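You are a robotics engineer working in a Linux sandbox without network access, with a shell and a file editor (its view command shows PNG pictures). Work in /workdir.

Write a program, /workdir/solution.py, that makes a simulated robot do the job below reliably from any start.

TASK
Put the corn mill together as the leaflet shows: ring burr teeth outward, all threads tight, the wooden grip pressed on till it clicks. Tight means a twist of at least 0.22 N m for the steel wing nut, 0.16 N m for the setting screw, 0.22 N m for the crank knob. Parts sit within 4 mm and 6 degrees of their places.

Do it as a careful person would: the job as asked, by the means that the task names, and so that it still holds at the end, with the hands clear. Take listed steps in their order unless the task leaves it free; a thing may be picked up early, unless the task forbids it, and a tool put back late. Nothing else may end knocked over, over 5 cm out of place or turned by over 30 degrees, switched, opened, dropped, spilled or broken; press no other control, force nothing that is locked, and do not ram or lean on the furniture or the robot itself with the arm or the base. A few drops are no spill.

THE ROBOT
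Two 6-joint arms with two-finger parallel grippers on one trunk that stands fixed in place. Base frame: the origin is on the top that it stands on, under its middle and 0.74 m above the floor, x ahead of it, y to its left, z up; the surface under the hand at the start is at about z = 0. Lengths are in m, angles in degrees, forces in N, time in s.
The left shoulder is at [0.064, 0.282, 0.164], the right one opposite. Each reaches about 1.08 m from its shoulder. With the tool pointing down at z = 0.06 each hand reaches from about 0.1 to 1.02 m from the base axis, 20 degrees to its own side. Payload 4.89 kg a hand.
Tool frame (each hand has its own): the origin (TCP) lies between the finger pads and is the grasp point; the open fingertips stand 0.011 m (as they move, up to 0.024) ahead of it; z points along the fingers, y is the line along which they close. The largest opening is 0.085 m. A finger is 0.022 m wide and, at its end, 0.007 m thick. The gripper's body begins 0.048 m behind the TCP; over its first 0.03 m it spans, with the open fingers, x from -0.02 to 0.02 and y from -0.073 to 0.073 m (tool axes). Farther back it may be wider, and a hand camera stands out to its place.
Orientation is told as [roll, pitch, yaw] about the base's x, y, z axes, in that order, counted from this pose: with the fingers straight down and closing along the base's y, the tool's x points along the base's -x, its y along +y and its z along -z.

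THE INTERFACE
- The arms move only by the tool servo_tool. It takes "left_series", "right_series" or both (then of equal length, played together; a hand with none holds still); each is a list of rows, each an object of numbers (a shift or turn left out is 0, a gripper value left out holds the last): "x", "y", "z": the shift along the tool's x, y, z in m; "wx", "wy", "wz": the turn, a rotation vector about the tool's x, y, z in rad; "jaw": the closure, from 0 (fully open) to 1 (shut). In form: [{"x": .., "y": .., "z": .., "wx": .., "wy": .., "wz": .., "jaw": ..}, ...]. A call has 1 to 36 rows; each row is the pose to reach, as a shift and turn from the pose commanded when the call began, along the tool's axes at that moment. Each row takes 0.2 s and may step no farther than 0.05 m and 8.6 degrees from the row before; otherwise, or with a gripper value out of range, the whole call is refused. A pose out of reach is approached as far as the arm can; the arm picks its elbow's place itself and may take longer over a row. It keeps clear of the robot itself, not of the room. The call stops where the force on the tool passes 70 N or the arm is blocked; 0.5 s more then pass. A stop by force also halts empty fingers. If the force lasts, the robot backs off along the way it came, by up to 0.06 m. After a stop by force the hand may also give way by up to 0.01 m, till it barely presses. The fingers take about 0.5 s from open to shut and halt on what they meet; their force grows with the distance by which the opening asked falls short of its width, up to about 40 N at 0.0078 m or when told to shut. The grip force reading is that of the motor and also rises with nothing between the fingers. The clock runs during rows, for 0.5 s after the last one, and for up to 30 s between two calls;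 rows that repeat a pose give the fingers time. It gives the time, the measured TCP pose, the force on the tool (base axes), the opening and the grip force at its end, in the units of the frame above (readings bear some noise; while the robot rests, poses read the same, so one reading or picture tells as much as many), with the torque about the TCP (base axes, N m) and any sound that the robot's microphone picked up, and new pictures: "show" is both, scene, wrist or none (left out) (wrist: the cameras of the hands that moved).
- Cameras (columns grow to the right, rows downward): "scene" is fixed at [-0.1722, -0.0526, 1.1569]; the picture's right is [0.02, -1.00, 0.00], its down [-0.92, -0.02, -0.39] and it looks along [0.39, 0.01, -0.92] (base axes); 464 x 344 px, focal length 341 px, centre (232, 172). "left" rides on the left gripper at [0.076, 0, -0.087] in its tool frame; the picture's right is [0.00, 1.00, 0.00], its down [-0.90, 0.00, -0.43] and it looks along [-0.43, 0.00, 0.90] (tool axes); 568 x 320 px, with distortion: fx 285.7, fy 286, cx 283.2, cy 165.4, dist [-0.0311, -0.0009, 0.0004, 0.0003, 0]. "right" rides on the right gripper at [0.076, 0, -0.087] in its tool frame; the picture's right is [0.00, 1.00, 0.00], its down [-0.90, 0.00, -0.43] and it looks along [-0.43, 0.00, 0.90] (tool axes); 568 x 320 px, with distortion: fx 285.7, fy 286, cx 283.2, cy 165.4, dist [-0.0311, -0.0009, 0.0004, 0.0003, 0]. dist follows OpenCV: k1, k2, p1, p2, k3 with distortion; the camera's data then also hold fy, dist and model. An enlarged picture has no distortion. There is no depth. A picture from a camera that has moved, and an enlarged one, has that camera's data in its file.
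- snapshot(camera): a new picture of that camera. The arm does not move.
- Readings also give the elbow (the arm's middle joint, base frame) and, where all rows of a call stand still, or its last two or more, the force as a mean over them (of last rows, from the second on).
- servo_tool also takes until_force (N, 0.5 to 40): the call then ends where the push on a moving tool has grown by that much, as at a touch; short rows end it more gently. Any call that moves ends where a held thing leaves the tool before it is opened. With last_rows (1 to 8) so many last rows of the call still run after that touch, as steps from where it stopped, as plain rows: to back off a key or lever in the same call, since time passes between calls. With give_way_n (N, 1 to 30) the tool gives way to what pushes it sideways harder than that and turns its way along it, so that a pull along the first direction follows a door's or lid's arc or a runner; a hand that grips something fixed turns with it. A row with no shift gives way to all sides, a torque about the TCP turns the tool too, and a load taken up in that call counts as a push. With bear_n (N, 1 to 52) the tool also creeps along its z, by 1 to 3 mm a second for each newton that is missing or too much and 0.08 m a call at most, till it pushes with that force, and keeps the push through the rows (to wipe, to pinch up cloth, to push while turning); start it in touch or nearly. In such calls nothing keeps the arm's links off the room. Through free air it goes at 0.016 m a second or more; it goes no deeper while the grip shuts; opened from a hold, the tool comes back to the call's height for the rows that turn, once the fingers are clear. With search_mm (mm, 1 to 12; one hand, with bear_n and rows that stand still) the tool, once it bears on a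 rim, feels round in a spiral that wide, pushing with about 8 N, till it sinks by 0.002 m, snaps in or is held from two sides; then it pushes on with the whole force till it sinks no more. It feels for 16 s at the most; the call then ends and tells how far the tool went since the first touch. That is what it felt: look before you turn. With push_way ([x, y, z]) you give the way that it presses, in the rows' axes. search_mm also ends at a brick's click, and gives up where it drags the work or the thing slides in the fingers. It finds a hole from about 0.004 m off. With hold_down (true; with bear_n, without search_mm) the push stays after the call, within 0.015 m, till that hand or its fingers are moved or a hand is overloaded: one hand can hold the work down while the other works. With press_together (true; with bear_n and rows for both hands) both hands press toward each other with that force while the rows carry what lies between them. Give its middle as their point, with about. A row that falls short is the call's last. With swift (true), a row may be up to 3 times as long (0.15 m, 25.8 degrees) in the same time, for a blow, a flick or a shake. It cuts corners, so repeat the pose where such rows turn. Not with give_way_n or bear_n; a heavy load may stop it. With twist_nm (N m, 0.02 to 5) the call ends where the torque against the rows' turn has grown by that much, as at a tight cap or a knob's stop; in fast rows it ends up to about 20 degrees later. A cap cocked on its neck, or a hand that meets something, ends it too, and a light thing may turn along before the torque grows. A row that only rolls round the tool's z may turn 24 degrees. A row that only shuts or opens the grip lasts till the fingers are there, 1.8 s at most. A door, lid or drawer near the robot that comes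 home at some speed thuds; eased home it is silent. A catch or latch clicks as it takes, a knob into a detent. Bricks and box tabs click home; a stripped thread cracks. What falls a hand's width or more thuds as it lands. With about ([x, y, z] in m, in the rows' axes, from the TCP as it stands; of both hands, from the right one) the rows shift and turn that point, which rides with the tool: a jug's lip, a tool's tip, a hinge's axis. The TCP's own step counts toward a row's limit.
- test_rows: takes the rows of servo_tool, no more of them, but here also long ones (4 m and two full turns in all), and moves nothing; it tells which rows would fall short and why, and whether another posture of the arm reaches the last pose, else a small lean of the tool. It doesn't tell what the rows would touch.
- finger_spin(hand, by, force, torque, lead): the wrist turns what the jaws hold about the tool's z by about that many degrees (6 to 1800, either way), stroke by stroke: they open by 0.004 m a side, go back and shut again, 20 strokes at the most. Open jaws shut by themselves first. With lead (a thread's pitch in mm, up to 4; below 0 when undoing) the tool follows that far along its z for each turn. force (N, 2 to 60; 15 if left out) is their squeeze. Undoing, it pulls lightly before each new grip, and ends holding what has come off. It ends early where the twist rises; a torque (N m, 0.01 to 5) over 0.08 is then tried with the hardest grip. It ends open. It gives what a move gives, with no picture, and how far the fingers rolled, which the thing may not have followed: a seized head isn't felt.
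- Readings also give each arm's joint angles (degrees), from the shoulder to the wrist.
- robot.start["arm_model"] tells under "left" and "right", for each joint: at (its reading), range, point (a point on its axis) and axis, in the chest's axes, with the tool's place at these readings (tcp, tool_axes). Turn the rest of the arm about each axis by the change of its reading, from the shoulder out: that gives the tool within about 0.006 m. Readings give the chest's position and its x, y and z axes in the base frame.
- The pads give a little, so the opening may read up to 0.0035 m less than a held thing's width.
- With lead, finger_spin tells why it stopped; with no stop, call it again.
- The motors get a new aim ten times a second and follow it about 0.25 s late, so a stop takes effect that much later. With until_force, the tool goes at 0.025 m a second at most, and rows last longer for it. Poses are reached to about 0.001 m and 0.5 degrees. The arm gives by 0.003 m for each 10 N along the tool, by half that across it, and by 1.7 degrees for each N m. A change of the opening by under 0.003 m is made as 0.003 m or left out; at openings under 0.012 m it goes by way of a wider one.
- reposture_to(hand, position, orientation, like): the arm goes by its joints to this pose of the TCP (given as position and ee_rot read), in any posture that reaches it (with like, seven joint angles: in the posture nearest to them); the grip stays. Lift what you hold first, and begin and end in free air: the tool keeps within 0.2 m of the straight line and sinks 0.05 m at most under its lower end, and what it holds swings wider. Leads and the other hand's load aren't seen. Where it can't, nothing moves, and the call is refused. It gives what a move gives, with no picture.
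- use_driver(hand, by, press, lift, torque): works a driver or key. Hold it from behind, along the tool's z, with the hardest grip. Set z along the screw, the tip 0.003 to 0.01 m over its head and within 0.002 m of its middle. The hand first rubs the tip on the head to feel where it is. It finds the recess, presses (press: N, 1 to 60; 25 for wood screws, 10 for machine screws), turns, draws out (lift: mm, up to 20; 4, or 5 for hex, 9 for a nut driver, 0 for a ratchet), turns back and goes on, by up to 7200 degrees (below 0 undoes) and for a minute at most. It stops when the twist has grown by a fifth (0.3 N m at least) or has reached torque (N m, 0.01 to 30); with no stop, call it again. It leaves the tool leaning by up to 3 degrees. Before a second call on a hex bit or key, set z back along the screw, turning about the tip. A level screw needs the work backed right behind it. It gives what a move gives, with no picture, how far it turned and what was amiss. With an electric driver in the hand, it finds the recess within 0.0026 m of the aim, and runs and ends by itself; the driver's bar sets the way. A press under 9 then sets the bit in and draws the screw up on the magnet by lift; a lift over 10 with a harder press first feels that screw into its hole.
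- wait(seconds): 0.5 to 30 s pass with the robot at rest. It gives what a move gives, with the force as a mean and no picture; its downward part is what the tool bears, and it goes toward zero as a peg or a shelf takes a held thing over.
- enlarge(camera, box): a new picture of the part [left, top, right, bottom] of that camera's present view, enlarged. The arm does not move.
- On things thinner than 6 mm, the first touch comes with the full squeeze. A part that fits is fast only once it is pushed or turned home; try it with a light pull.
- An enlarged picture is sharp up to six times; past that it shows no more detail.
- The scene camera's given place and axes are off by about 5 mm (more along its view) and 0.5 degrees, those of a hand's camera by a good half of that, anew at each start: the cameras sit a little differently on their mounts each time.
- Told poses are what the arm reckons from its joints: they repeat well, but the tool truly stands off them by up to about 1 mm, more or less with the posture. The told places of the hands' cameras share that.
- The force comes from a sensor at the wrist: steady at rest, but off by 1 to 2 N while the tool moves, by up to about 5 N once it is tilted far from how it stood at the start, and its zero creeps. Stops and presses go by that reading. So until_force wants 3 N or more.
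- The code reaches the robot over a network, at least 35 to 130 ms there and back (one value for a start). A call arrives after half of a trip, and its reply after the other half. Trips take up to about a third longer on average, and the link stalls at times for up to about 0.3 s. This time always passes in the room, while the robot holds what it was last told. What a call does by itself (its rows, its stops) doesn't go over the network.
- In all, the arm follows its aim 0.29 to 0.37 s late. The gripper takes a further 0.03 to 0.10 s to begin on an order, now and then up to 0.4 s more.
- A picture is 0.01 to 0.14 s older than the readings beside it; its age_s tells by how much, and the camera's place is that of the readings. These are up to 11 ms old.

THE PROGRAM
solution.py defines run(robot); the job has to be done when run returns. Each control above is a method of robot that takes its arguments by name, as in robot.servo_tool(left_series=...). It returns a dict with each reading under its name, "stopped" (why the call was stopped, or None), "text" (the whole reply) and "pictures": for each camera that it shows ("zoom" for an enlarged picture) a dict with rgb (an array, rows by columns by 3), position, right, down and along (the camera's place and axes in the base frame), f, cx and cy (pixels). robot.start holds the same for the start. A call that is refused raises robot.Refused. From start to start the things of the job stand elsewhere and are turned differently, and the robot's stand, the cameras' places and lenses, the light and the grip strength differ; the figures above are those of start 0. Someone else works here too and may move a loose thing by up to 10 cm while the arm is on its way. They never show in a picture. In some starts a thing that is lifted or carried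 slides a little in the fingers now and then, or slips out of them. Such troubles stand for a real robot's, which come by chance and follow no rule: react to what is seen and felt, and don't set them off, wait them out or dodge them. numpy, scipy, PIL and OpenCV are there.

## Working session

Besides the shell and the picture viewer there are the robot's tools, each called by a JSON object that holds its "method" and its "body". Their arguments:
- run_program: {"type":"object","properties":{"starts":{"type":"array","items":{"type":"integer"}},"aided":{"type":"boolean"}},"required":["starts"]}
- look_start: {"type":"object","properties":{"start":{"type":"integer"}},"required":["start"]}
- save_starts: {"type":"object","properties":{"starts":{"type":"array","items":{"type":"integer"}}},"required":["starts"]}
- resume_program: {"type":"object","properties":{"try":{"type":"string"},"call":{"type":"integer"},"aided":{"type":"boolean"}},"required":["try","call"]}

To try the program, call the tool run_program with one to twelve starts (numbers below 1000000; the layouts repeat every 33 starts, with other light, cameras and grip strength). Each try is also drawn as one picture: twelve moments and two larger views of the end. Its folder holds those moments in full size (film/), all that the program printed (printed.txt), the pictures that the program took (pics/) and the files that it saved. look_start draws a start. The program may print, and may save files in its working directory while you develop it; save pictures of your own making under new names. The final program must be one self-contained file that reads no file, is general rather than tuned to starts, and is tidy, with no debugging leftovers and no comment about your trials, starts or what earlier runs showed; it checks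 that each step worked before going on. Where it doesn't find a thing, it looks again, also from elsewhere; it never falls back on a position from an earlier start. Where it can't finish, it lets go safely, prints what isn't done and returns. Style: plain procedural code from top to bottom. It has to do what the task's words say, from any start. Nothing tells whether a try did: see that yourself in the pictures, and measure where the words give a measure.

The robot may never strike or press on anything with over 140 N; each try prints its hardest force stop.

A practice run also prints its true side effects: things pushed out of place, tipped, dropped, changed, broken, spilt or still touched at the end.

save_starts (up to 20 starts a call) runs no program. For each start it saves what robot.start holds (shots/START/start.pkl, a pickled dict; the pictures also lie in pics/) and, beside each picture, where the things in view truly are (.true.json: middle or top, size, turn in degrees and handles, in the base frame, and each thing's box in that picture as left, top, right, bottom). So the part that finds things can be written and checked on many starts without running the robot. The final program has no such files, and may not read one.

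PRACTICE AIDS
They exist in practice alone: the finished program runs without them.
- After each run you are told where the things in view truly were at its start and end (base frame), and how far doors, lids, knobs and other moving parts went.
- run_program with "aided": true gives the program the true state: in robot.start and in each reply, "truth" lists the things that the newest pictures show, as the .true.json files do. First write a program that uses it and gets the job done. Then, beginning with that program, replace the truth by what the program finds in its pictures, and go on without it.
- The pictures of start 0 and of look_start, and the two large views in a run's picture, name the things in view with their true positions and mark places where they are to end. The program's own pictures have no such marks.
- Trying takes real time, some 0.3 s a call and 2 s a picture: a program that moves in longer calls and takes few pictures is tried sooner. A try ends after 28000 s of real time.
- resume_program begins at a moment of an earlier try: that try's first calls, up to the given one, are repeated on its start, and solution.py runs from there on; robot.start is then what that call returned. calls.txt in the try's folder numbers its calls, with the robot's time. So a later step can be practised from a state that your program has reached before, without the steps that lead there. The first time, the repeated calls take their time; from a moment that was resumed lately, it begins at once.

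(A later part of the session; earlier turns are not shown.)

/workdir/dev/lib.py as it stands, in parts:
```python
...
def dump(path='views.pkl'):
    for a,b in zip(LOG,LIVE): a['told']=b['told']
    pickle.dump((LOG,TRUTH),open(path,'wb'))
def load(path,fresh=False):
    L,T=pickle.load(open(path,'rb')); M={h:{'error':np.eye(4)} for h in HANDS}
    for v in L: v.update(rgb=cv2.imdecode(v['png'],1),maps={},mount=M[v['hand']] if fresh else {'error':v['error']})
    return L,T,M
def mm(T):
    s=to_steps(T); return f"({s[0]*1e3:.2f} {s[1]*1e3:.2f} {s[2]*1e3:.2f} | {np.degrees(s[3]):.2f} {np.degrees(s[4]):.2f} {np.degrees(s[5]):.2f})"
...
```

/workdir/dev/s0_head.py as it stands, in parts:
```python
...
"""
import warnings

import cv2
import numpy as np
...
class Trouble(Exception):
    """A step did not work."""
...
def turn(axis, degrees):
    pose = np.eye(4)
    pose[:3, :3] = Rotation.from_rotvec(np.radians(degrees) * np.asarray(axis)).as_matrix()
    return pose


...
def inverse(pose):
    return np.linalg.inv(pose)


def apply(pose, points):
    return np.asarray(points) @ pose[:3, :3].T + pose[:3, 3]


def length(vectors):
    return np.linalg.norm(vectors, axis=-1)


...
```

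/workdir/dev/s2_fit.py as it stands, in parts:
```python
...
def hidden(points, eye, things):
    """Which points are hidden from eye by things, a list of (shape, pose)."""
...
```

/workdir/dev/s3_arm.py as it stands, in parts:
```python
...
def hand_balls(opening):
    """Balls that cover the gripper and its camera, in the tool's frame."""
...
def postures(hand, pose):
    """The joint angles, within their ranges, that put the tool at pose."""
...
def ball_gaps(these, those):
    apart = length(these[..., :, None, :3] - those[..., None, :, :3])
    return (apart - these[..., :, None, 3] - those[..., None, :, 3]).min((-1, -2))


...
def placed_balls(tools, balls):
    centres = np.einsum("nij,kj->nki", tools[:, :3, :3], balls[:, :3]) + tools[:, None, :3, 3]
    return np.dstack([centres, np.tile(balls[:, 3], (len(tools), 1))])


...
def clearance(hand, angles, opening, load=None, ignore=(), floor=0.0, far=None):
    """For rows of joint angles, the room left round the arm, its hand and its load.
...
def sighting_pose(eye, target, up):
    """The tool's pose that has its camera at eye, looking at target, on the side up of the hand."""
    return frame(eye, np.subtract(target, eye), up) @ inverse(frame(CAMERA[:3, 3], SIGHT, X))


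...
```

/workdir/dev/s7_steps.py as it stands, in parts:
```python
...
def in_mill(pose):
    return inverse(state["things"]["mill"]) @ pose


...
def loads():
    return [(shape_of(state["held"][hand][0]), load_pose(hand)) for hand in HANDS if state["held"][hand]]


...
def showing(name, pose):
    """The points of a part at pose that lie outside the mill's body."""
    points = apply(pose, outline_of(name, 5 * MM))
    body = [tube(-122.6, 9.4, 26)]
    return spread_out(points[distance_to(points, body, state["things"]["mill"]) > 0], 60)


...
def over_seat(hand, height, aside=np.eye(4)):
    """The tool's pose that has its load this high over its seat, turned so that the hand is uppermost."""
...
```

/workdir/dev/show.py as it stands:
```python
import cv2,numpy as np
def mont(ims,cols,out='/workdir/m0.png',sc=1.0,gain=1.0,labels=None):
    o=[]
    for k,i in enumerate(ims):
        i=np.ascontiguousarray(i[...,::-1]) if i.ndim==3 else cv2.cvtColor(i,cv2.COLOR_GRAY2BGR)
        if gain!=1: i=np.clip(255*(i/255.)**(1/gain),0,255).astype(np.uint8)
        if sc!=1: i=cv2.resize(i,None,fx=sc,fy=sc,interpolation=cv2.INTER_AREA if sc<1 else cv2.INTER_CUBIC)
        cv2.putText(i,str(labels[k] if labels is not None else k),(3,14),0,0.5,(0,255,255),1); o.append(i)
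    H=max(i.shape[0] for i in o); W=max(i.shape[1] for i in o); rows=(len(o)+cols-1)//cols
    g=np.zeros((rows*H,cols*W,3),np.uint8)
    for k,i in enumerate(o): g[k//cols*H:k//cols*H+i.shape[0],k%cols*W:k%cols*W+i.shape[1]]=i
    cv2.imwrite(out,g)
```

```bash
cd /workdir && cat dev/s7_steps.py; cat dev/lib.py
```

```text
# ---------------------------------------------------------------- watching the work at the mill

def seating(carrier, pose, clear, mouth, home):
    """A part's place on its carrier, and three heights (mm) over it.

    At clear the part is free of the mill, at mouth it meets its carrier, below home it is on.
    """
    return {"carrier": carrier, "pose": pose, "clear": clear * MM, "mouth": mouth * MM, "home": home * MM}


# in the leaflet's order
SEATS = {
    "ring": seating("mill", shift(x=-0.5 * MM), 90, 9.4, 7.5),
    "auger": seating("mill", shift(z=-89.4 * MM), 190, 164.4, 66),
    "hub": seating("auger", shift(z=100 * MM), 90, 21, 9),
    "yoke": seating("mill", shift(z=50.4 * MM), 60, 25.6, 9),
    "nut 1": seating("mill", STUDS[0] @ shift(z=58.2 * MM), 55, 17.8, 9),
    "nut 2": seating("mill", STUDS[1] @ shift(z=58.2 * MM), 55, 17.8, 9),
    "screw": seating("yoke", shift(z=17.2 * MM), 65, 29.6, 14),
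    "crank": seating("auger", shift(z=-35.7 * MM) @ turn(X, 180), 65, 30, 4),
    "knob": seating("auger", shift(z=-49 * MM) @ turn(X, 180), 50, 16.6, 11),
    "grip": seating("crank", CRANK_PIN @ shift(z=13.5 * MM), 75, 44.5, 20),
    "hopper": seating("mill", THROAT @ shift(z=34 * MM), 55, 18, 4),
}
# how far a part that is on may have moved: mm along and degrees about its x, y and z
PLAY = {"ring": [2, 2, 3, 4, 4, 0], "auger": [1, 1, 2, 0.2, 0.2, 12], "hub": [2, 2, 3, 3, 3, 0],
        "yoke": [1, 1, 2, 2, 3, 1], "nut": [1, 1, 3, 2, 2, 15], "screw": [1, 1, 3, 3, 3, 15],
        "crank": [1, 1, 3, 2, 3, 8], "knob": [1, 1, 3, 3, 3, 15], "grip": [2, 3, 4, 2, 2, 0],
        "hopper": [2, 2, 3, 4, 4, 0]}
SOCKET = [box(-9, 9, -9, 9, 0, 0, hollow=True)]


def on_mill(pose):
    return state["things"]["mill"] @ pose


def in_mill(pose):
    return inverse(state["things"]["mill"]) @ pose


def seat_of(name):
    """Where a part belongs, as its carrier stands now, set square to the mill."""
    seat = in_mill(state["things"][SEATS[name]["carrier"]] @ SEATS[name]["pose"])
    return on_mill(frame(seat[:3, 3], np.round(seat[:3, 2]), seat[:3, 0]))


def loads():
    return [(shape_of(state["held"][hand][0]), load_pose(hand)) for hand in HANDS if state["held"][hand]]


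def face_mill(hand):
    """Fits the mill anew as the hand sees it from where it is going to work."""
    park(other(hand))
    set_jaws(hand, WIDE_OPEN)
    place = on_mill(shift(z=0.16) @ turn(X, 180) if hand == "right" else shift(z=-0.22))
    target = apply(state["things"]["mill"], (0, 0, 0.02 if hand == "right" else -0.1))
    views = []
    for roll in (-90, 90, 0):
        if has_room(hand, place @ turn(Z, roll), 8 * MM):
            go_to(hand, place @ turn(Z, roll))
            views.append(picture(hand, target, 0.1))
    calibrate(hand, views)


def showing(name, pose):
    """The points of a part at pose that lie outside the mill's body."""
    points = apply(pose, outline_of(name, 5 * MM))
    body = [tube(-122.6, 9.4, 26)]
    return spread_out(points[distance_to(points, body, state["things"]["mill"]) > 0], 60)


def watch(hand, points, coming, liking=Z):
    """Puts the hand's camera where it sees points well, clear of the other hand's coming poses."""
    target = (points.min(0) + points.max(0)) / 2
    taken = placed_balls(np.array(coming), hand_balls(0.06)).reshape(-1, 4)
    screens = placed(["mill", "leaflet"]) + [(finger_shape(0.035), coming[0])]
    other_way = unit((coming[0] @ CAMERA)[:3, 3] - target)
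    options = []
    for way in [apply(turn(Z, yaw) @ turn(Y, lean), Z) for lean in (15, 35, 55, 70) for yaw in range(0, 360, 30)]:
        eye = target + 0.24 * way
        worth = way @ liking + length(np.cross(way, other_way)) - 2 * hidden(points, eye, screens).mean()
        for up in (X, -X, Y, -Y):
            tool = sighting_pose(eye, target, up + 0.5 * Z)
            if ball_gaps(placed_balls(tool[None], hand_balls(WIDE_OPEN))[0], taken) > 0.035:
                options += [(worth - effort_to(hand, angles) / 500, angles) for angles in postures(hand, tool)]
    if opening_of(hand) < 0.08:
        set_jaws(hand, WIDE_OPEN)
    for _, angles in sorted(options, key=lambda option: -option[0]):
        if abs(angles[5]) > 15 and clearance(hand, angles, WIDE_OPEN)[0] > 0.02:
            return travel(hand, angles)
    raise Trouble(f"the {hand} hand has no place to watch from")


def mill_view(hand, target, radius):
    """A picture whose camera's place is set right by the mill that it shows."""
    view, mill = picture(hand, target, radius), state["things"]["mill"]
    seen, share = fit([view], SHAPES["mill"], mill, [1, 1, 1, 0.1, 0.1, 0.1], placed(state["fitted"]) + loads(), 2.5)
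    log('  anchor', hand, mm(inverse(mill) @ seen), round(share, 2))
    if share > 0.4:
        view["told"] = mill @ inverse(seen) @ view["told"]
    return view


def both_views(points):
    target = (points.min(0) + points.max(0)) / 2
    return [mill_view(hand, target, np.clip(length(points - target).max() + 0.02, 0.045, 0.08)) for hand in HANDS]


def see_load(hand, views, thorough):
    """Fits the pose of what the hand holds to new pictures."""
    name, in_hand = state["held"][hand]
    axes = in_hand[:3, :3] ** 2
    play = np.r_[[3, 1.5, 3] @ axes, [3, 8, 3] @ axes]
    play[5] *= PERIOD[kind_of(name)] > 90
    slides = [np.eye(4)] + thorough * [shift(z=6 * MM), shift(x=6 * MM), shift(x=-6 * MM), turn(Y, 10), turn(Y, -10)]
    starts = [tool_pose(hand) @ slide @ in_hand for slide in slides]
    pose, share = best_fit(views, shape_of(name), starts, play, others_than(name), 4.0)
    log('load', name, mm(inverse(in_hand) @ inverse(tool_pose(hand)) @ pose), round(share, 2), 'at', mm(in_mill(pose))); truth_in_mill(kind_of(name))
    if share < 0.4:
        raise Trouble(f"the {name} is not seen in the fingers")
    state["held"][hand] = (name, inverse(tool_pose(hand)) @ pose)


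def see_part(name, views, changes=(), play=None):
    """Fits a part on the mill to new pictures, also trying these changes; tells whether it is there."""
    starts = [state["things"][name] @ change for change in (np.eye(4), *changes)]
    pose, share = best_fit(views, shape_of(name), starts, play or PLAY[kind_of(name)], others_than(name) + loads())
    log('see', name, mm(in_mill(pose)), round(share, 2)); truth_in_mill(kind_of(name))
    if share > 0.45:
        state["things"][name] = pose
    return share > 0.45


def other_turns(name):
    return [turn(Z, wrap(angle, PERIOD[kind_of(name)])) for angle in range(20, PERIOD[kind_of(name)] % 360, 20)]


def misfit(name):
    """How far (m) a part stands from its place, and how far (degrees) it leans."""
    pose = inverse(seat_of(name)) @ state["things"][name]
    return length(pose[:3, 3]), np.degrees(np.arccos(min(1, pose[2, 2])))


# ---------------------------------------------------------------- putting parts on

def over_seat(hand, height, aside=np.eye(4)):
    """The tool's pose that has its load this high over its seat, turned so that the hand is uppermost."""
    name = state["held"][hand][0]
    seat = seat_of(name) @ aside
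    step = {"auger": 90, "hub": 90, "yoke": 180, "crank": 90, "hopper": 30}.get(name, 5)
    if name not in state["turns"]:
        def worth(angle):
            tool = tool_for(hand, seat @ turn(Z, angle) @ shift(z=SEATS[name]["clear"]))
            liking = Z + 0.02 * X - 0.05 * side_of(hand) * Y
            return apply(tool, (0.02, 0, -0.2)) @ liking + any(angles[5] > -40 for angles in postures(hand, tool))
        state["turns"][name] = max(range(0, 360, step), key=worth)
    return tool_for(hand, seat @ turn(Z, state["turns"][name]) @ shift(z=height))


def height_of(hand):
    return (inverse(seat_of(state["held"][hand][0])) @ load_pose(hand))[2, 3]


def find_socket(hand):
    """Sees how the square socket in the face of the hub burr is turned."""
    pose = load_pose(hand)
    views = [picture(other(hand), pose[:3, 3], 0.03)]
    square, share = best_fit(views, SOCKET, [pose @ turn(Z, angle) for angle in range(0, 90, 15)],
                             [1, 1, 0.1, 0, 0, 10], reach=2.0)
    log('socket', mm(inverse(pose) @ square), round(share, 2))
    if share < 0.45:
        raise Trouble("the socket of the hub burr is not to be seen")
    state["held"][hand] = ("hub", state["held"][hand][1] @ turn(Z, heading((inverse(pose) @ square)[:3, 0])))
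    del state["turns"]["hub"]


def offer(name, hand):
    """Brings the part just before its carrier, and sees exactly how the two stand."""
    carrier, clear, mouth = (SEATS[name][key] for key in ("carrier", "clear", "mouth"))
    state["turns"].pop(name, None)
    go_to(hand, over_seat(hand, clear))
    points = showing(name, over_seat(hand, mouth) @ state["held"][hand][1])
    watch(other(hand), points, [over_seat(hand, height) for height in (mouth, SEATS[name]["home"] - 0.01)],
          0.5 * Z - (1.5 if name == "hub" else 0.3) * seat_of(name)[:3, 2])
    see_load(hand, both_views(showing(name, load_pose(hand))), True)
    if name == "hub":
        find_socket(hand)
        go_to(hand, over_seat(hand, clear))
    for _ in range(3):
        before = over_seat(hand, mouth + 5 * MM)
        settle(hand, before, -seat_of(name)[:3, 2])
        views = both_views(points)
        if carrier != "mill" and not see_part(carrier, views):
            raise Trouble(f"the {carrier} is not where it was")
        see_load(hand, views, False)
        if gap(before, over_seat(hand, mouth + 5 * MM))[0] < 1.5 * MM:
            return


def insert(hand, home, deepest=-3 * MM, force=7):
    """Pushes the load down its seat till it stops below home; where it sticks, tries a little aside."""
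    spiral = [(0, 0)] + [(ring, 30 * ring + angle) for ring in (1, 2, 3) for angle in range(0, 360, 60)]
    lowest, middle, aside, tried = np.inf, np.eye(4), np.eye(4), 0
    while tried < len(spiral):
        probe(hand, over_seat(hand, deepest, aside), force, 0.01)
        height = height_of(hand)
        log('push', mm(inverse(seat_of(state['held'][hand][0])) @ load_pose(hand)), np.round(reading(hand, 'force') @ seat_of(state['held'][hand][0])[:3, :3], 1))
        if height < home:
            return
        if height < lowest - 1.5 * MM:
            lowest, middle, tried = height, aside, 0
        ring, angle = spiral[tried]
        aside, tried = middle @ shift(*apply(turn(Z, angle), ring * 0.7 * MM * X)), tried + 1
        probe(hand, over_seat(hand, height + 2 * MM, aside), 2 * force)
    raise Trouble(f"the {state['held'][hand][0]} does not go on")


def leave(hand, spare=14 * MM, back=0.04):
    """Lets go of the load on the mill and draws the hand back."""
    state["fitted"].append(state["held"][hand][0])
    let_go(hand, opening_of(hand) + spare)
    glide(hand, aim(hand) @ shift(z=-back))


def put_on(name):
    """Takes a part from the table and sticks it on its carrier."""
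    hand, home = hand_for(name), SEATS[name]["home"]
    take(name, hand, HOLDS[kind_of(name)])
    offer(name, hand)
    if name == "auger":
        insert(hand, home, home - 4 * MM, 10)
        probe(hand, shift(z=-3 * MM) @ aim(hand), 4)
        leave(hand, back=0.08)
    else:
        insert(hand, home, force=4 if name == "ring" else 7)
        if name == 'grip':
            for f in (20, 40):
                probe(hand, over_seat(hand, -15 * MM), f, 0.01); log('press', height_of(hand), reading(hand, 'force'))
        leave(hand)


# ---------------------------------------------------------------- bringing parts home

def press_ring():
    """Pushes the ring burr against the flange with a fingertip on either side."""
    seat = seat_of("ring")
    home = frame(seat[:3, 3], -seat[:3, 2], aim("right")[:3, 0]) @ shift(z=-fingertip(0.065))
    glide("right", home @ shift(z=-0.04))
    set_jaws("right", 0.065)
    probe("right", home @ shift(z=-0.005), 6, 0.008)
    glide("right", home @ shift(z=-0.09))
    set_jaws("right", WIDE_OPEN)
    state["things"]["ring"] = seat


def push_auger():
    """Takes the auger, which lies half in the barrel, by its square and pushes it through the bearing."""
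    hold = grasp(13.6, (0, 0, 102), -Z, X, 18)
    go_to("right", on_mill(shift(z=0.15) @ turn(X, 180)))
    views = both_views(showing("auger", state["things"]["auger"]))
    if not see_part("auger", views, other_turns("auger"), [3, 2, 3, 3, 5, 12]):
        raise Trouble("the auger is not in the barrel")
    pose = state["things"]["auger"]
    goal = frame(apply(pose, 102 * MM * Z), -seat_of("auger")[:3, 2], pose[:3, 0]) @ shift(z=-fingertip(hold["width"]))
    goal = max((goal @ turn(Z, angle) for angle in range(0, 360, 90)), key=lambda each: each[2, 0])
    set_jaws("right", hold["opening"])
    go_to("right", goal @ shift(z=-0.03))
    glide("right", goal, 5)
    set_jaws("right", 0)
    del state["things"]["auger"], state["turns"]["auger"]
    state["fitted"].remove("auger")
    state["held"]["right"] = ("auger", inverse(hold["pose"]))
    glide("right", over_seat("right", height_of("right")), 15)
    insert("right", 1.5 * MM, force=12)
    leave("right", 0.018, 0.08)
    set_jaws("right", WIDE_OPEN)


# the twist (N m) that each thread needs, and the hold by which it is turned
THREADS = {"nut": (0.22, grasp(14, (0, 0, 3.5), -Z, X, 34)), "screw": (0.16, grasp(16, (0, 0, 5.5), -Z, X, 38)),
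           "knob": (0.22, grasp(32.5, (3.1, 0, 5), -Z, Y, 26))}


def turning_axis(name):
    """The seat, turned so that the hand that turns the part is upright, with its wrist a little bent."""
    hand, hold, seat = hand_for(name), THREADS[kind_of(name)][1], seat_of(name)
    tool = frame(seat[:3, 3], seat[:3, 2], Z) @ turn(Z, -heading(hold["pose"][:3, 0])) @ hold["pose"]
    bend = hanging_posture(hand, tool)[5]
    if abs(bend) < 3:
        tool = with_wrist_bent(hand, tool, apply(seat, 10 * MM * Z), np.copysign(3, bend))
    return tool @ inverse(hold["pose"])


def twist_on(hand, axis):
    """The mean of a few readings of the torque that the hand bears about the axis."""
    twists = []
    for _ in range(3):
        call("wait", seconds=0.5)
        lever = tool_pose(hand)[:3, 3] - axis[:3, 3]
        twists.append((reading(hand, "moment") + np.cross(lever, reading(hand, "force"))) @ axis[:3, 2])
    return np.mean(twists)


def turn_tight(name):
    """Turns a part down its thread, stroke by stroke, till the twist is well over what it needs."""
    hand, period, (twist, hold) = hand_for(name), PERIOD[kind_of(name)], THREADS[kind_of(name)]
    axis = turning_axis(name)
    step = 8 if name == "knob" else 15

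    def at(roll, lift=0.0):
        return axis @ shift(z=lift) @ turn(Z, -roll) @ hold["pose"]

    def arc(start, end, lift=0.0):
        return [at(roll, lift) for roll in np.linspace(start, end, int(abs(end - start) / step) + 2)]

    last = period / 2 - 20
    roll = wrap(20 - heading((inverse(axis) @ state["things"][name])[:3, 0]), period) - 20
    set_jaws(hand, hold["opening"])
    watch(other(hand), showing(name, axis), [at(0), *arc(last - period, last + 45)])
    go_to(hand, at(roll, 0.04))
    glide(hand, at(roll), 6)
    unloaded = twist_on(hand, axis)
    for stroke in range(3600 // period):
        set_jaws(hand, 0)
        if opening_of(hand) < hold["width"] - 6 * MM:
            raise Trouble(f"the {name} is not between the fingers")
        if servo(hand, arc(roll, last, -1.5 * MM), twist_nm=1.5 * twist)["stopped"]:
            roll = -heading((inverse(axis) @ aim(hand) @ inverse(hold["pose"]))[:3, 0])
            log('stop', stroke, round(roll), opening_of(hand))
            for roll in roll + np.arange(3, 37, 3):
                servo(hand, [at(roll, -MM)])
                felt = twist_on(hand, axis) - unloaded
                log('twist', round(roll), round(felt, 2), opening_of(hand))
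                if felt > 1.5 * twist:
                    set_jaws(hand, hold["opening"])
                    glide(hand, at(roll, 0.04))
                    state["things"][name] = axis @ turn(Z, -roll)
                    return
        else:
            roll = last
        back = roll - period * (1 + (roll - period > last - 20))
        servo(hand, [aim(hand)] * 2 + arc(roll, back), [hold["opening"]])
        roll = back
    raise Trouble(f"the {name} does not get tight")


def bring_home(name):
    if name == "ring":
        press_ring()
    elif name == "auger":
        push_auger()
    elif kind_of(name) in THREADS:
        if not see_part(name, both_views(showing(name, state["things"][name])), other_turns(name)):
            raise Trouble(f"the {name} has not stayed on")
        turn_tight(name)


def fit_part(name):
    for attempt in range(3):
        try:
            clear_way(name)
            if name in ("ring", "crank") and not attempt:
                face_mill(hand_for(name))
            put_on(name)
            bring_home(name)
            see_part(name, both_views(showing(name, state["things"][name])), other_turns(name))
            log('DONE', name, np.round(np.array(misfit(name)) * [1e3, 1], 1))
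            return
        except Trouble as trouble:
            log('TROUBLE', trouble)
            if 'slipped' not in str(trouble): raise
"""dev: loads the source pieces into one namespace"""
import glob,os,pickle
for _f in sorted(glob.glob('/workdir/dev/s[0-9]*_*.py')): exec(compile(open(_f).read(),_f,'exec'),globals())
from show import mont
np.set_printoptions(precision=4,suppress=True,linewidth=200)
def old_views(name):
    M={h:{'error':np.eye(4)} for h in HANDS}; out=[]
    for v in pickle.load(open(f'/workdir/data/{name}.pkl','rb')):
        T=frame(v['position'],v['along'],v['right']); tool=shift(*v['tool'][0]); tool[:3,:3]=v['tool'][1]
        out.append(dict(rgb=v['rgb'],told=T,f=v['f'],centre=np.array([v['cx'],v['cy']])-0.5,mount=M[v['hand']],maps={},fingers=[],tag=v['tag'],hand=v['hand'],tool=tool,truth=v['truth']))
    return out,M
def overlay(view,things,others=(),sc=1,gain=1.3):
    im=np.clip(255*(view['rgb']/255.)**(1/gain),0,255).astype(np.uint8)
    im=cv2.resize(im,None,fx=sc,fy=sc,interpolation=cv2.INTER_CUBIC)
    for k,(shape,pose) in enumerate(things):
        _,px,_=visible_edges(view,shape,pose,list(others)+[t for j,t in enumerate(things) if j!=k])
        for u in (px+0.5)*sc-0.5:
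            x,y=int(round(u[0])),int(round(u[1])); im[y:y+1+(sc>1),x:x+1+(sc>1)]=(0,0,255) if k%2==0 else (255,0,255)
    return im
def geofit(views,make,g,pose,play,mounts=(),fixed=(),others=(),widths=(2,1.5,1,0.7,0.5,0.4,0.3,0.3),prior=2.0):
    g=dict(g); names=[n for n in g if n not in fixed]
    play=np.r_[play,[3,3,3,.4,.4,.4]*len(mounts)]
    stiff=np.r_[(np.maximum(play,1e-4)*np.resize([MM]*3+[np.pi/180]*3,len(play)))**-2,np.ones(len(names))/prior**2]
    for width in widths:
        terms=[]
        for v in views:
            eye=camera_pose(v)[:3,3]; ps=pixel_size(v,pose[:3,3]); sp=2.5*ps; le=apply(inverse(pose),eye); shape=make(**g)
            P,D=edge_points(shape,le,sp); W=apply(pose,P); px=project(v,W)
            keep=in_picture(v,px)&~hidden(W,eye,[(shape,pose),*others,*v['fingers']])
            if keep.sum()<3: continue
            al=unit(project(v,apply(pose,P+1e-4*D))-px); nr=(al[:,::-1]*[1,-1])[keep]; px=px[keep]
            sl=[project(v,apply(n,P[keep])) for n in small_motions(pose)]
            for m in mounts: sl+=[project(v,W[keep],n) if m is v['mount'] else px for n in small_motions(camera_pose(v))]
            for n in names:
                for e in (1e-5,-1e-5):
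                    P2,_=edge_points(make(**{**g,n:g[n]+e}),le,sp)
                    if len(P2)==len(P) and np.abs(P2-P).max()<1e-6: break
                else: P2=P
                sl.append(px+(project(v,apply(pose,P2[keep]))-px)*np.sign(e))
            J=((np.array(sl)-px)*nr).sum(2).T/1e-5; spread=max(width*MM/ps,0.8)
            terms.append((J,spread,*edge_candidates(v,px,nr,2*spread)))
        step=np.zeros(len(stiff))
        for _ in range(8):
            A=np.diag(stiff); b=0*stiff; res=[]
            for J,spread,off,w in terms:
                w=w*np.exp(-0.5*((off-(J@step)[:,None])/spread)**2); tot=w.sum(1); tg=(w*off).sum(1)/(tot+1e-9); tr=tot/(tot+.15)/(2*spread)**2
                A+=J.T@(J*tr[:,None]); b+=J.T@(tr*tg); res.append(round(float((tot/(tot+.15)*1.15).mean()),2))
            step=np.linalg.solve(A,b)
        pose=pose@from_steps(step[:6])
        for i,m in enumerate(mounts): m['error']=m['error']@from_steps(step[6+6*i:12+6*i])
        for n,d in zip(names,step[len(play):]): g[n]+=d
    print({n:round(float(x),2) for n,x in g.items()}); print('found',res,'at',pose[:3,3],'x',pose[:3,0],'z',pose[:3,2])
    for m in mounts: s=to_steps(m['error']); print('mount',np.round(s[:3]*1000,2),np.round(np.degrees(s[3:]),3))
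    return g,pose
SHORT={'ring burr':'ring','mill auger':'auger','hub burr':'hub','mill yoke':'yoke','corn mill crank':'crank','corn hopper':'hopper','setting screw':'screw','crank knob':'knob','leaflet':'leaflet','steel wing nut':'nut','crank grip':'grip','screw block':'block'}
LOG=[]; LIVE=[]; TRUTH={}; NCALL=[0]
_picture=picture; _call=call
class Spy:
    def __init__(s,robot): s.r=robot; s.start=robot.start; s.Refused=robot.Refused
    def __getattr__(s,control): return lambda **k: spied(s.r,control,**k)
def spied(robot,control,**k):
    r=getattr(robot,control)(**k); NCALL[0]+=1
    ex=[l for l in r['text'].split('\n') if not l.startswith(('left_','right_','chest','time_s','stops so far')) and 'joints allow' not in l and 'times; it has' not in l and 'as much as was asked' not in l and 'torque grew' not in l]
    if ex: log('  call',NCALL[0],control,{a:b for a,b in k.items() if not isinstance(b,list)},ex)
    return r
def log(*a):
    with open('log.txt','a') as f: print(f"[{NCALL[0]} {state['readings'].get('time_s',0):.0f}s]",*a,file=f)
def picture(hand,target,radius):
    v=_picture(hand,target,radius); v['id']=NCALL[0]
    tr=state['readings'].get('truth'); v['truth']=tr
    for old in LIVE[:-20]: old['maps']={}
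    for t in tr or []: TRUTH[(SHORT.get(t['name'],t['name']),tuple(t['centre']))]=t
    LIVE.append(v); LOG.append({**{k:x for k,x in v.items() if k not in('maps','mount','rgb')},'png':cv2.imencode('.png',v['rgb'])[1],'hand':hand,'error':v['mount']['error'].copy(),'things':dict(state['things']),'held':dict(state['held']),'tool':tool_pose(hand),'joints':{h:joints(h) for h in HANDS}})
    return v
def dump(path='views.pkl'):
    for a,b in zip(LOG,LIVE): a['told']=b['told']
    pickle.dump((LOG,TRUTH),open(path,'wb'))
def load(path,fresh=False):
    L,T=pickle.load(open(path,'rb')); M={h:{'error':np.eye(4)} for h in HANDS}
    for v in L: v.update(rgb=cv2.imdecode(v['png'],1),maps={},mount=M[v['hand']] if fresh else {'error':v['error']})
    return L,T,M
def mm(T):
    s=to_steps(T); return f"({s[0]*1e3:.2f} {s[1]*1e3:.2f} {s[2]*1e3:.2f} | {np.degrees(s[3]):.2f} {np.degrees(s[4]):.2f} {np.degrees(s[5]):.2f})"
MID={'auger':(0,0,27.7),'grip':(0,0,35.5),'screw':(0,0,-4),'crank':(-46.5,0,30),'ring':(0,0,4.6),'hub':(0,0,14.5),'yoke':(0,0,9.5),'nut':(0,0,9),'knob':(0,0,10),'hopper':(0,0,45),'block':(0,0,18),'leaflet':(0,0,133)}
def check_things():
    out=[]
    for n in THINGS[1:]:
        if n not in state['things']: out.append(n+' MISSING'); continue
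        k=kind_of(n); c=apply(state['things'][n],np.array(MID[k])*MM)
        e=min([length(c[:2]-t['centre'][:2])*1e3 for (kk,_),t in TRUTH.items() if kk==k],default=-1); out.append(f'{k[:3]} {e:.0f}')
    log('found',' '.join(out))
def save(tag):
    """checkpoint: resume at the logged call number"""
    call('wait',seconds=0.5)
    for m in state['mounts'].values():
        for v in m['views']: v['maps']={}
    os.makedirs('/workdir/data/ck',exist_ok=True)
    pickle.dump(({k:x for k,x in state.items() if k!='robot'},NCALL[0]),open(f"/workdir/data/ck/{tag}.pkl",'wb')); log('CHECKPOINT',tag,os.getcwd(),NCALL[0])
def restore(robot,tag):
    s,NCALL[0]=pickle.load(open(f'/workdir/data/ck/{tag}.pkl','rb')); state.update(s,robot=robot); state['readings'].update(robot.start); warnings.filterwarnings('ignore')
    log('resumed',[mm(inverse(aim(h))@tool_pose(h)) for h in HANDS])
def truth_in_mill(*kinds):
    for t in state['readings'].get('truth') or []:
        if SHORT[t['name']] in kinds: log('   truth',SHORT[t['name']],np.round(apply(inverse(state['things']['mill']),t['centre'])*1e3,1),t['yaw'],t['tilt'])
def spy(h,target,r=0.08,*kinds):
    v=picture(h,target,r); truth_in_mill(*kinds); return v
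```

```bash
cd /workdir && cat dev/s2_fit.py dev/s4_find.py dev/s5_look.py; cat lg; ./lg 029_start1 . 'truth|close' | tail -30
```

```text
# ---------------------------------------------------------------- edges of shapes

def line_points(a, b, spacing):
    count = int(length(b - a) / spacing + 0.5)
    share = (np.arange(count)[:, None] + 0.5) / max(count, 1)
    return np.hstack([a + share * (b - a), np.tile(unit(b - a), (count, 1))])


def circle_points(radius, z, spacing):
    angle = np.linspace(0, 2 * np.pi, max(10, int(2 * np.pi * radius / spacing)), endpoint=False)
    cos, sin = np.cos(angle), np.sin(angle)
    return np.column_stack([radius * cos, radius * sin, z + 0 * cos, -sin, cos, 0 * cos])


def edge_points(shape, eye, spacing):
    """Points and tangents of a shape's edges and outlines as seen from eye, in its own frame."""
    found = []
    for solid in shape:
        z, pieces = solid["z"], [np.zeros((0, 6))]
        if "r" in solid:
            for end in np.flatnonzero(solid["rims"]):
                pieces += [circle_points(r, z[end], spacing)
                           for r in (solid["r"][end], solid["bore"][end]) if r > 0]
            seen_from, r = apply(inverse(solid["pose"]), eye), solid["r"]
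            at_eye = r[0] + (r[1] - r[0]) * (seen_from[2] - z[0]) / (z[1] - z[0])
            cosine = at_eye / max(length(seen_from[:2]), 1e-9)
            for side in (-1, 1) if abs(cosine) < 1 else ():
                angle = np.radians(heading(seen_from)) + side * np.arccos(cosine)
                ends = np.column_stack([r * np.cos(angle), r * np.sin(angle), z])
                pieces.append(line_points(ends[0], ends[1], spacing))
        else:
            for a, b in zip(solid["corners"], np.roll(solid["corners"], 1, axis=0)):
                pieces += [line_points(np.r_[a, end], np.r_[b, end], spacing) for end in set(z)]
                pieces.append(line_points(np.r_[a, z[0]], np.r_[a, z[1]], spacing))
        pieces = np.vstack(pieces)
        found.append(np.hstack([apply(solid["pose"], pieces[:, :3]),
                                pieces[:, 3:] @ solid["pose"][:3, :3].T]))
    found = np.vstack(found)
    return found[:, :3], found[:, 3:]


def hidden(points, eye, things):
    """Which points are hidden from eye by things, a list of (shape, pose)."""
    slack = 0.15 * MM
    result = np.zeros(len(points), bool)
    for shape, pose in things:
        for solid in shape:
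            if solid.get("hollow"):
                continue
            to_solid = inverse(pose @ solid["pose"])
            start = apply(to_solid, points)
            way = apply(to_solid, eye) - start
            corners, z = solid["corners"], solid["z"]
            side = unit(np.roll(corners, -1, axis=0) - corners)
            normals = np.vstack([np.column_stack([side[:, 1], -side[:, 0], 0 * side[:, 0]]), -Z, Z])
            limits = np.r_[(normals[:-2, :2] * corners).sum(1), -z[0], z[1]] - slack
            rate = way @ normals.T + 1e-12
            share = (limits - start @ normals.T) / rate
            enter = np.where(rate < 0, share, 0).max(1).clip(0)
            leave = np.where(rate > 0, share, 1).min(1).clip(max=1)
            hit = np.flatnonzero(enter < leave)
            if "r" in solid and len(hit):
                share = np.linspace(enter[hit], leave[hit], 12)
                probe = start[hit] + share[..., None] * way[hit]
                radius = length(probe[..., :2])
                inside = radius < np.interp(probe[..., 2], z, solid["r"]) - slack
                walled = radius > np.interp(probe[..., 2], z, solid["bore"]) + slack
                hit = hit[inside.any(0) & walled.any(0)]
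            result[hit] = True
    return result


# ---------------------------------------------------------------- fitting shapes to pictures

def camera_pose(view):
    return view["told"] @ view["mount"]["error"]


def project(view, points, camera=None):
    local = apply(inverse(camera_pose(view) if camera is None else camera), points)
    return view["f"] * local[..., :2] / np.maximum(local[..., 2:], 1e-3) + view["centre"]


def pixel_size(view, point):
    return max(apply(inverse(camera_pose(view)), point)[2], 0.05) / view["f"]


def in_picture(view, pixels, margin=3):
    size = np.array(view["rgb"].shape[1::-1])
    return ((pixels > margin) & (pixels < size - 1 - margin)).all(-1)


def sample(image, pixels):
    pixels = pixels.astype(np.float32)
    return cv2.remap(image, pixels[..., 0], pixels[..., 1], cv2.INTER_LINEAR)


def contrast_map(view, blur):
    """Per pixel, the products gx gx, gx gy and gy gy of the brightness and colour gradients."""
    if blur not in view["maps"]:
        red, green, blue = np.log(view["rgb"].astype(np.float32) + 25).transpose(2, 0, 1)
        layers = np.dstack([(red + green + blue) / 3, 2 * (red - green), 0.7 * (green - blue)])
        layers = cv2.GaussianBlur(layers, (0, 0), blur) * (np.hypot(blur, 1) / 8)
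        gx, gy = cv2.Sobel(layers, -1, 1, 0), cv2.Sobel(layers, -1, 0, 1)
        view["maps"][blur] = np.dstack([(gx * gx).sum(2), (gx * gy).sum(2),
                                        (gy * gy).sum(2)]).astype(np.float32)
    return view["maps"][blur]


def edge_strength(view, pixels, normals, blur):
    """Contrast across an edge with these normals, less the contrast along it."""
    xx, xy, yy = np.moveaxis(sample(contrast_map(view, blur), pixels), -1, 0)
    nx, ny = normals[..., 0], normals[..., 1]
    across = xx * nx * nx + 2 * xy * nx * ny + yy * ny * ny
    return np.sqrt((across - 3 * (xx + yy - across)).clip(0))


def visible_edges(view, shape, pose, others=(), step=4.0):
    """The shape's edge points that the view can see, with their pixels and normals there."""
    eye = camera_pose(view)[:3, 3]
    spacing = step * pixel_size(view, pose[:3, 3])
    points, tangents = edge_points(shape, apply(inverse(pose), eye), spacing)
    world = apply(pose, points)
    pixels = project(view, world)
    keep = np.flatnonzero(in_picture(view, pixels))
    keep = keep[~hidden(world[keep], eye, [(shape, pose), *view["fingers"], *others])]
    along = unit(project(view, apply(pose, points[keep] + 1e-4 * tangents[keep])) - pixels[keep])
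    return points[keep], pixels[keep], along[:, ::-1] * [1, -1]


def edge_candidates(view, pixels, normals, reach):
    """Offsets (pixels) and weights of the picture's edges along each normal."""
    steps = np.arange(-int(reach) - 2, int(reach) + 2.1, 0.5)
    strength = edge_strength(view, pixels[:, None] + steps[:, None] * normals[:, None],
                             normals[:, None], 0.9)
    before, middle, after = strength[:, :-2], strength[:, 1:-1], strength[:, 2:]
    peak = (middle > before) & (middle >= after) & (middle > 0.012)
    offsets = steps[1:-1] + 0.25 * (after - before) / np.maximum(2 * middle - before - after, 1e-9)
    return offsets * peak, peak * middle ** 2 / (middle ** 2 + 0.05 ** 2)


def small_motions(pose):
    return [pose @ from_steps(1e-5 * step) for step in np.eye(6)]


def fit(views, shape, pose, play, others=(), reach=3.0, mounts=()):
    """Moves pose till the shape's edges lie on those in the views.

    play is how far the pose may be off: mm along and degrees about its own x, y and z.
    reach (mm) is how far edges are looked for. The errors of the cameras' mounts that are
    listed are fitted too. Gives the pose and the share of the edges that were found.
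    """
    play = np.r_[play, [3, 3, 3, 0.4, 0.4, 0.4] * len(mounts)]
    stiffness = (np.maximum(play, 1e-4) * np.resize([MM] * 3 + [np.pi / 180] * 3, len(play))) ** -2
    moved = np.zeros(len(play))
    for width in reach * MM * np.array([1, 0.6, 0.35, 0.2, 0.1, 0]):
        terms = []
        for view in views:
            points, pixels, normals = visible_edges(view, shape, pose, others)
            if len(points) < 3:
                continue
            spread = max(width / pixel_size(view, pose[:3, 3]), 1.0)
            slopes = [project(view, apply(near, points)) for near in small_motions(pose)]
            for mount in mounts:
                slopes += [project(view, apply(pose, points), near) if mount is view["mount"]
                           else pixels for near in small_motions(camera_pose(view))]
            slopes = ((np.array(slopes) - pixels) * normals).sum(2).T / 1e-5
            terms.append((slopes, spread, *edge_candidates(view, pixels, normals, 2 * spread)))
        if not terms:
            return pose, 0.0
        step = np.zeros(len(play))
        for _ in range(8):
            matrix, pull, found = np.diag(stiffness), -stiffness * moved, []
            for slopes, spread, offsets, weights in terms:
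                weights = weights * np.exp(-0.5 * ((offsets - (slopes @ step)[:, None]) / spread) ** 2)
                total = weights.sum(1)
                target = (weights * offsets).sum(1) / (total + 1e-9)
                trust = total / (total + 0.15) / (2 * spread) ** 2
                matrix += slopes.T @ (slopes * trust[:, None])
                pull += slopes.T @ (trust * target)
                found.append(total / (total + 0.15) * 1.15)
            step = np.linalg.solve(matrix, pull)
        moved += step
        pose = pose @ from_steps(step[:6])
        for mount, change in zip(mounts, step[6:].reshape(-1, 6)):
            mount["error"] = mount["error"] @ from_steps(change)
    return pose, float(np.concatenate(found).clip(max=1).mean())


def best_fit(views, shape, starts, play, others=(), reach=3.0):
    """The best of the fits that begin at these poses; the first is given the benefit of the doubt."""
    matches = [fit(views, shape, start, play, others, reach) for start in starts]
    return max(matches, key=lambda match: match[1] + 0.015 * (match is matches[0]))

# ---------------------------------------------------------------- finding things on the table

# mean and spread of log red/green, log blue/green and log green, less those of the table
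COLOURS = {"steel": ((0.19, 0.16, -0.4), (0.085, 0.16, 2.0)), "table": ((0, 0, 0), (0.06, 0.12, 1.5)),
           "red": ((1.0, 0.08, -0.8), (0.35, 0.2, 1.5)), "wood": ((0.4, -0.17, 0), (0.1, 0.13, 0.8)),
           "brass": ((0.45, -0.7, -0.5), (0.2, 0.3, 1.3)), "paper": ((0.18, 0.13, 0.5), (0.08, 0.12, 0.4))}
COLOUR_OF = {"yoke": "red", "crank": "red", "block": "wood", "grip": "wood", "screw": "brass",
             "leaflet": "paper"}
# the turn about its own z that leaves a thing looking the same (0: any)
PERIOD = {"ring": 0, "hub": 0, "hopper": 0, "grip": 0, "yoke": 180, "nut": 180, "screw": 180,
          "knob": 120, "block": 90, "auger": 90, "crank": 360, "mill": 360, "leaflet": 360}
LYING = frame((0, 0, 0), X, Z)
RESTING = {"mill": shift(z=AXIS_HEIGHT) @ LYING, "auger": shift(z=20 * MM) @ LYING @ turn(Z, -8.8),
           "grip": shift(z=14.5 * MM) @ LYING, "screw": shift(z=8.5 * MM) @ LYING @ turn(Z, 90)}
THINGS = ("mill", "leaflet", "hopper", "yoke", "crank", "block", "grip", "screw", "hub", "ring",
          "auger", "knob", "nut 1", "nut 2")
CELL = 2.5 * MM


def likeness(view, colour):
    """Per pixel, how well it matches a colour (0 to 1)."""
    if colour not in view["maps"]:
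        smooth = cv2.GaussianBlur(view["rgb"].astype(np.float32), (0, 0), 1.0)
        red, green, blue = np.log(smooth + 8).transpose(2, 0, 1)
        tones = np.dstack([red - green, blue - green, green])
        table = tones[..., 0] < np.percentile(tones[..., 0], 10) + 0.06
        mean, spread = COLOURS[colour]
        off = (tones - np.median(tones[table], axis=0) - mean) / spread
        view["maps"][colour] = (1.4 * np.exp(-0.5 * (off ** 2).sum(2)) - 0.1).clip(0, 1).astype(np.float32)
    return view["maps"][colour]


def evidence(view, kind):
    """Per pixel, how much its colour speaks for this kind of thing (-0.5 to 0.5)."""
    if kind in COLOUR_OF and kind != "leaflet":
        return likeness(view, COLOUR_OF[kind]) - 0.5
    return (likeness(view, COLOUR_OF.get(kind, "steel")) - likeness(view, "table")) / 2


def placed(names):
    return [(shape_of(name), state["things"][name]) for name in names if name in state["things"]]


def others_than(name):
    return placed(each for each in state["things"] if each != name)


def uncovered(view, things):
    """1 for the pixels that show neither the robot nor one of things."""
    mask = np.ones(view["rgb"].shape[:2], np.uint8)
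    for shape, pose in [*view["fingers"], *things]:
        for solid in shape:
            points = apply(pose, edge_points([{**solid, "rims": (1, 1)}], X, 3 * MM)[0])
            pixels = project(view, points).clip(-9000, 9000).astype(np.int32)
            cv2.fillConvexPoly(mask, cv2.convexHull(pixels), 0)
    for ball in view["robot"]:
        if apply(inverse(camera_pose(view)), ball[:3])[2] > 0.1:
            cv2.circle(mask, project(view, ball[:3]).astype(int).tolist(),
                       int(ball[3] / pixel_size(view, ball[:3])), 0, -1)
    return cv2.erode(mask, np.ones((5, 5))).astype(np.float32)


def spread_out(points, count):
    return points[np.random.default_rng(0).permutation(len(points))[:count]]


def probe_points(kind, resting):
    """Points in a thing that rests like this, and points just beside it."""
    edges = apply(resting, outline_of(kind, 2 * MM))
    low, high = edges.min(0), edges.max(0)
    step = max(1.5 * MM, (high - low).max() / 50)
    axes = [np.arange(a - 12 * MM, b + 12 * MM, step) for a, b in zip(low, high)]
    grid = np.stack(np.meshgrid(*axes, indexing="ij"), -1)
    away = distance_to(grid, SHAPES[kind], resting)
    top = (grid[..., 2] - 10 * (away >= 0) - 1000 * away.clip(0)).argmax(2)
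    points = np.take_along_axis(grid, top[..., None, None], 2)[:, :, 0]
    nearest = away.min(2)
    return (spread_out(points[nearest < 0], 80),
            spread_out(points[(nearest > 3 * MM) & (nearest < 11 * MM)], 80))


def guesses(kind, views, resting, low, high, things):
    """Where between the corners low and high a thing that rests like this would match in colour."""
    pad = int(SIZES[kind] / CELL) + 8
    size = ((np.subtract(high, low)) / CELL).astype(int)
    masks = [uncovered(view, things) for view in views]
    layers = {}

    def layer(height):
        if height not in layers:
            total = np.zeros((*(size[::-1] + 2 * pad), 2), np.float32)
            plane = np.array([[CELL, 0, low[0] - pad * CELL], [0, CELL, low[1] - pad * CELL],
                              [0, 0, height], [0, 0, 1]])
            for view, mask in zip(views, masks):
                lens = np.vstack([np.column_stack([view["f"] * np.eye(2), view["centre"]]), Z])
                total += cv2.warpPerspective(np.dstack([mask * evidence(view, kind), mask]),
                                             lens @ inverse(camera_pose(view))[:3] @ plane,
                                             total.shape[1::-1], flags=cv2.WARP_INVERSE_MAP | cv2.INTER_LINEAR)
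            layers[height] = total[..., 0] / np.maximum(total[..., 1], 1)
        return layers[height]

    def mean_at(points):
        cells = np.round(points[:, :2] / CELL).astype(int) + pad
        return sum(layer(round(z, 2))[y:y + size[1], x:x + size[0]]
                   for (x, y), z in zip(cells, points[:, 2])) / len(points)

    inside, beside = probe_points(kind, resting)
    period = PERIOD[kind] if abs(resting[2, 2]) > 0.99 else 360
    yaws = np.arange(0, max(period, 1), np.clip(0.6 / SIZES[kind], 6, 20))
    scores = np.array([mean_at(apply(turn(Z, yaw), inside)) - mean_at(apply(turn(Z, yaw), beside))
                       for yaw in yaws])
    found = []
    for _ in range(6):
        index, y, x = np.unravel_index(scores.argmax(), scores.shape)
        found.append((scores[index, y, x],
                      shift(low[0] + x * CELL, low[1] + y * CELL) @ turn(Z, yaws[index]) @ resting))
        alike = np.abs(wrap(yaws - yaws[index], max(period, 1))) < max(period, 1) / 8
        scores[alike, max(y - 8, 0):y + 9, max(x - 8, 0):x + 9] = -1
    return [(score, pose) for score, pose in found if score > found[0][0] - 0.15]


def play_on_table(pose, slide, yaw, lift=1.0, tilt=1.0):
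    upward = pose[2, :3] ** 2
    return np.r_[slide * (1 - upward) + lift * upward, yaw * upward + tilt * (1 - upward)]


def best_view(name, views, pose):
    def worth(view):
        seen = len(visible_edges(view, shape_of(name), pose, others_than(name))[0])
        return seen * unit(camera_pose(view)[:3, 3] - pose[:3, 3])[2] ** 2
    return max(views, key=worth)


def search(name, views, low=(-0.05, -0.62), high=(0.78, 0.68)):
    """The best match for a thing in these views: how sure it is (0 to 1) and its pose."""
    kind, things, found = kind_of(name), others_than(name), []
    for score, pose in guesses(kind, views, RESTING.get(kind, np.eye(4)), low, high, things):
        near = [(shape, at) for shape, at in things if length(at[:2, 3] - pose[:2, 3]) < 0.2]
        pose, share = fit([best_view(name, views, pose)], shape_of(name), pose,
                          play_on_table(pose, 6, 12), near, 5.0)
        found.append((score * share, pose, score, share))
    return sorted(found, key=lambda match: -match[0])


# ---------------------------------------------------------------- looking round

# where a camera stands, and the place on the table that it looks at
LOOKOUTS = {"right": [((0.20, -0.17), (0.15, -0.27)), ((0.43, -0.30), (0.48, -0.33)), ((0.30, -0.06), (0.27, -0.02))],
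            "left": [((0.20, 0.17), (0.15, 0.28)), ((0.40, 0.34), (0.44, 0.35)), ((0.42, 0.04), (0.49, -0.02))]}


def look_out(hand, index):
    eye, target = LOOKOUTS[hand][index]
    return look_from(hand, (*eye, 0.55), (*target, 0), -X, 0.19)


def views_from(hand, sights, target, radius):
    """Pictures of target from those of the sights (eye, up) that the hand can get to."""
    views = []
    for eye, up in sights:
        if has_room(hand, sighting_pose(eye, target, up), 0.015):
            views.append(look_from(hand, eye, target, up, radius))
    return views


def note(name, views, least=0.2, **area):
    """Searches the views for a thing and notes where it is."""
    sureness, pose = search(name, views, **area)[0][:2]
    if sureness > least:
        state["things"][name] = pose
    return sureness > least


def calibrate(hand, views):
    """Fits the mill, and how the hand's camera sits on its mount, to these views and the earlier ones."""
    mount, mill = state["mounts"][hand], state["things"]["mill"]
    mount["views"] += views
    for reach in (6.0, 2.0):
        mill, share = fit(mount["views"], SHAPES["mill"], mill, play_on_table(mill, 5, 3, 1.0, 0.2),
                          placed(state["fitted"]), reach, [mount])
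    if share < 0.5:
        raise Trouble("the mill is not where it seemed to be")
    change = mill @ inverse(state["things"]["mill"])
    for name in ("mill", *state["fitted"]):
        state["things"][name] = change @ state["things"][name]


def survey():
    """Finds the mill and the things round it."""
    outermost_first = sorted(HANDS, key=lambda hand: -joints(hand)[0])
    views = [look_out(hand, 0) for hand in outermost_first]
    note("hopper", views, 0.4)
    for hand in HANDS:
        park(other(hand))
        views += [look_out(hand, 1), look_out(hand, 2)]
        if "mill" not in state["things"] and not note("mill", views):
            raise Trouble("the mill is not to be seen")
        middle = apply(state["things"]["mill"], (-0.02, 0, -0.03))
        inward = side_of(hand) * Y
        above = [(middle + (0.03, 0, 0.38), -X), (middle + 0.36 * Z - 0.05 * inward - 0.09 * X, inward - 0.3 * X),
                 (middle + 0.34 * Z - 0.2 * inward, -inward), (middle + 0.28 * Z - 0.22 * inward, Z)]
        close = views_from(hand, above, middle, 0.11)
        calibrate(hand, close)
        views += close
    for name in THINGS[1:]:
        note(name, views)
    return views


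#!/bin/bash
# lg RUN [from-pattern] [exclude regex]
awk "/${2:-.}/{f=1} f" /workdir/runs/$1/log.txt | grep -v -E "anchor|${3:-zzzz}" | sed -E 's/  */ /g; s/^\[([0-9]+) [0-9]+s\]/\1/' | cut -c1-230
34 found leaflet MISSING hop 1 yok 2 cra 1 blo 2 gri 0 scr 2 hub 3 rin 0 aug 1 kno 3 nut 1 nut 1
58 load ring (0.10 -0.14 0.70 | -0.18 0.48 0.00) 0.82 at (-0.19 0.20 91.21 | -0.53 0.09 90.11)
64 load ring (-0.43 0.24 -0.62 | -0.23 0.67 0.00) 0.8 at (-0.68 0.14 13.51 | -0.74 0.07 90.01)
65 push (0.33 0.21 5.10 | -0.74 0.07 90.01) [-4.4 1.4 0.9]
74 see ring (-0.83 0.19 0.23 | -0.73 -1.23 0.00) 0.78
74 DONE ring [0.4 1.4]
91 TROUBLE the left hand has no place to watch from
91 TROUBLE the left hand has no place to watch from
```

```bash
cd /workdir && cat >> dev/lib.py <<'EOF'
SNAPS=[]
def snap(tag=''):
    SNAPS.append((tag,NCALL[0],pickle.dumps({**{k:x for k,x in state.items() if k not in('robot','mounts','lenses','readings')},'readings':{k:x for k,x in state['readings'].items() if k!='pictures'}})))
    pickle.dump(SNAPS,open('snaps.pkl','wb'))
def unsnap(run,i=-1):
    S=pickle.load(open(f'/workdir/runs/{run}/snaps.pkl','rb')); state.update(pickle.loads(S[i][2])); warnings.filterwarnings('ignore'); return [s[:2] for s in S]
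_init=Trouble.__init__
def _ti(self,*a):
    _init(self,*a)
    if 'robot' in state: snap(str(a[0]))
Trouble.__init__=_ti
EOF
cat > dev/t.py <<'EOF'
from lib import *
L,T,M=load('/workdir/runs/029_start1/views.pkl')
v=L[-1]; print(v['id'],v['hand'],v['joints'],v['held'])
state.update(things=dict(v['things']),held={'left':None,'right':None},fitted=['ring'],turns={},readings={**{h+'_joint angles':v['joints'][h] for h in HANDS},'left_grip_width':0.085,'right_grip_width':0.04})
state['held']['right']=('auger',inverse(HOLDS['auger'][0]['pose'])); del state['things']['auger']
hand='right';name='auger'
carrier, clear, mouth = (SEATS[name][key] for key in ("carrier", "clear", "mouth"))
p=over_seat(hand,clear); print(state['turns'],mm(in_mill(p)),postures(hand,p))
state['readings']['right_joint angles']=postures(hand,p)[0]
points = showing(name, over_seat(hand, mouth) @ state["held"][hand][1])
coming=[over_seat(hand, height) for height in (mouth, SEATS[name]["home"] - 0.01)]
hand='left'
target = (points.min(0) + points.max(0)) / 2
taken = placed_balls(np.array(coming), hand_balls(0.06)).reshape(-1, 4)
print(target,state['things']['mill'][:3,3])
for far in (0.24,0.3,0.36):
  n=[0,0,0]
  for way in [apply(turn(Z, yaw) @ turn(Y, lean), Z) for lean in (15, 35, 55, 70) for yaw in range(0, 360, 30)]:
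    for up in (X,-X,Y,-Y):
        tool=sighting_pose(target+far*way,target,up+0.5*Z)
        if ball_gaps(placed_balls(tool[None], hand_balls(WIDE_OPEN))[0], taken) > 0.035:
            n[0]+=1
            for a in postures(hand,tool):
                n[1]+=1; n[2]+=abs(a[5])>15 and clearance(hand,a,WIDE_OPEN)[0]>0.02
  print(far,n)
EOF
cd dev && python t.py
```

```text
81 right {'left': array([-44.8, -19.7,   0. ,  84.8,  64.8,  90. ,   0. ]), 'right': array([   2.5,    8. ,    0. ,  122.7,  130.8,   89.6, -106.2])} {'left': None, 'right': None}
{'auger': 0} (7.42 1.15 150.60 | 6.91 -89.81 6.91) [array([ 19.7373, -12.5309,   0.    , 135.2172, 130.9821,  92.6192, -72.726 ]), array([ 19.7373,  12.0499,   0.    , 105.8949, -53.7595, -92.6192, 107.274 ])]
[ 0.3688 -0.131   0.1349] [ 0.3632 -0.0283  0.1348]
0.24 [45, 16, np.int64(0)]
0.3 [106, 60, np.int64(28)]
0.36 [192, 116, np.int64(62)]
```

```bash
cd /workdir && python - <<'EOF'
p='dev/s7_steps.py'; s=open(p).read()
old=s[s.index("    for way in [apply(turn(Z, yaw)"):s.index("        for up in (X, -X, Y, -Y):")]
new='''    for far, lean, yaw in product((0.24, 0.3, 0.36), (15, 35, 55, 70), range(0, 360, 30)):
        way = apply(turn(Z, yaw) @ turn(Y, lean), Z)
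        eye = target + far * way
        worth = way @ liking + length(np.cross(way, other_way)) - 2 * hidden(points, eye, screens).mean() - 4 * far
'''
s=s.replace(old,new); open(p,'w').write(s)
p='dev/s0_head.py'; s=open(p).read()
s=s.replace("import warnings\n","import warnings\nfrom itertools import product\n"); open(p,'w').write(s)
EOF
```

```text
(no output)
```

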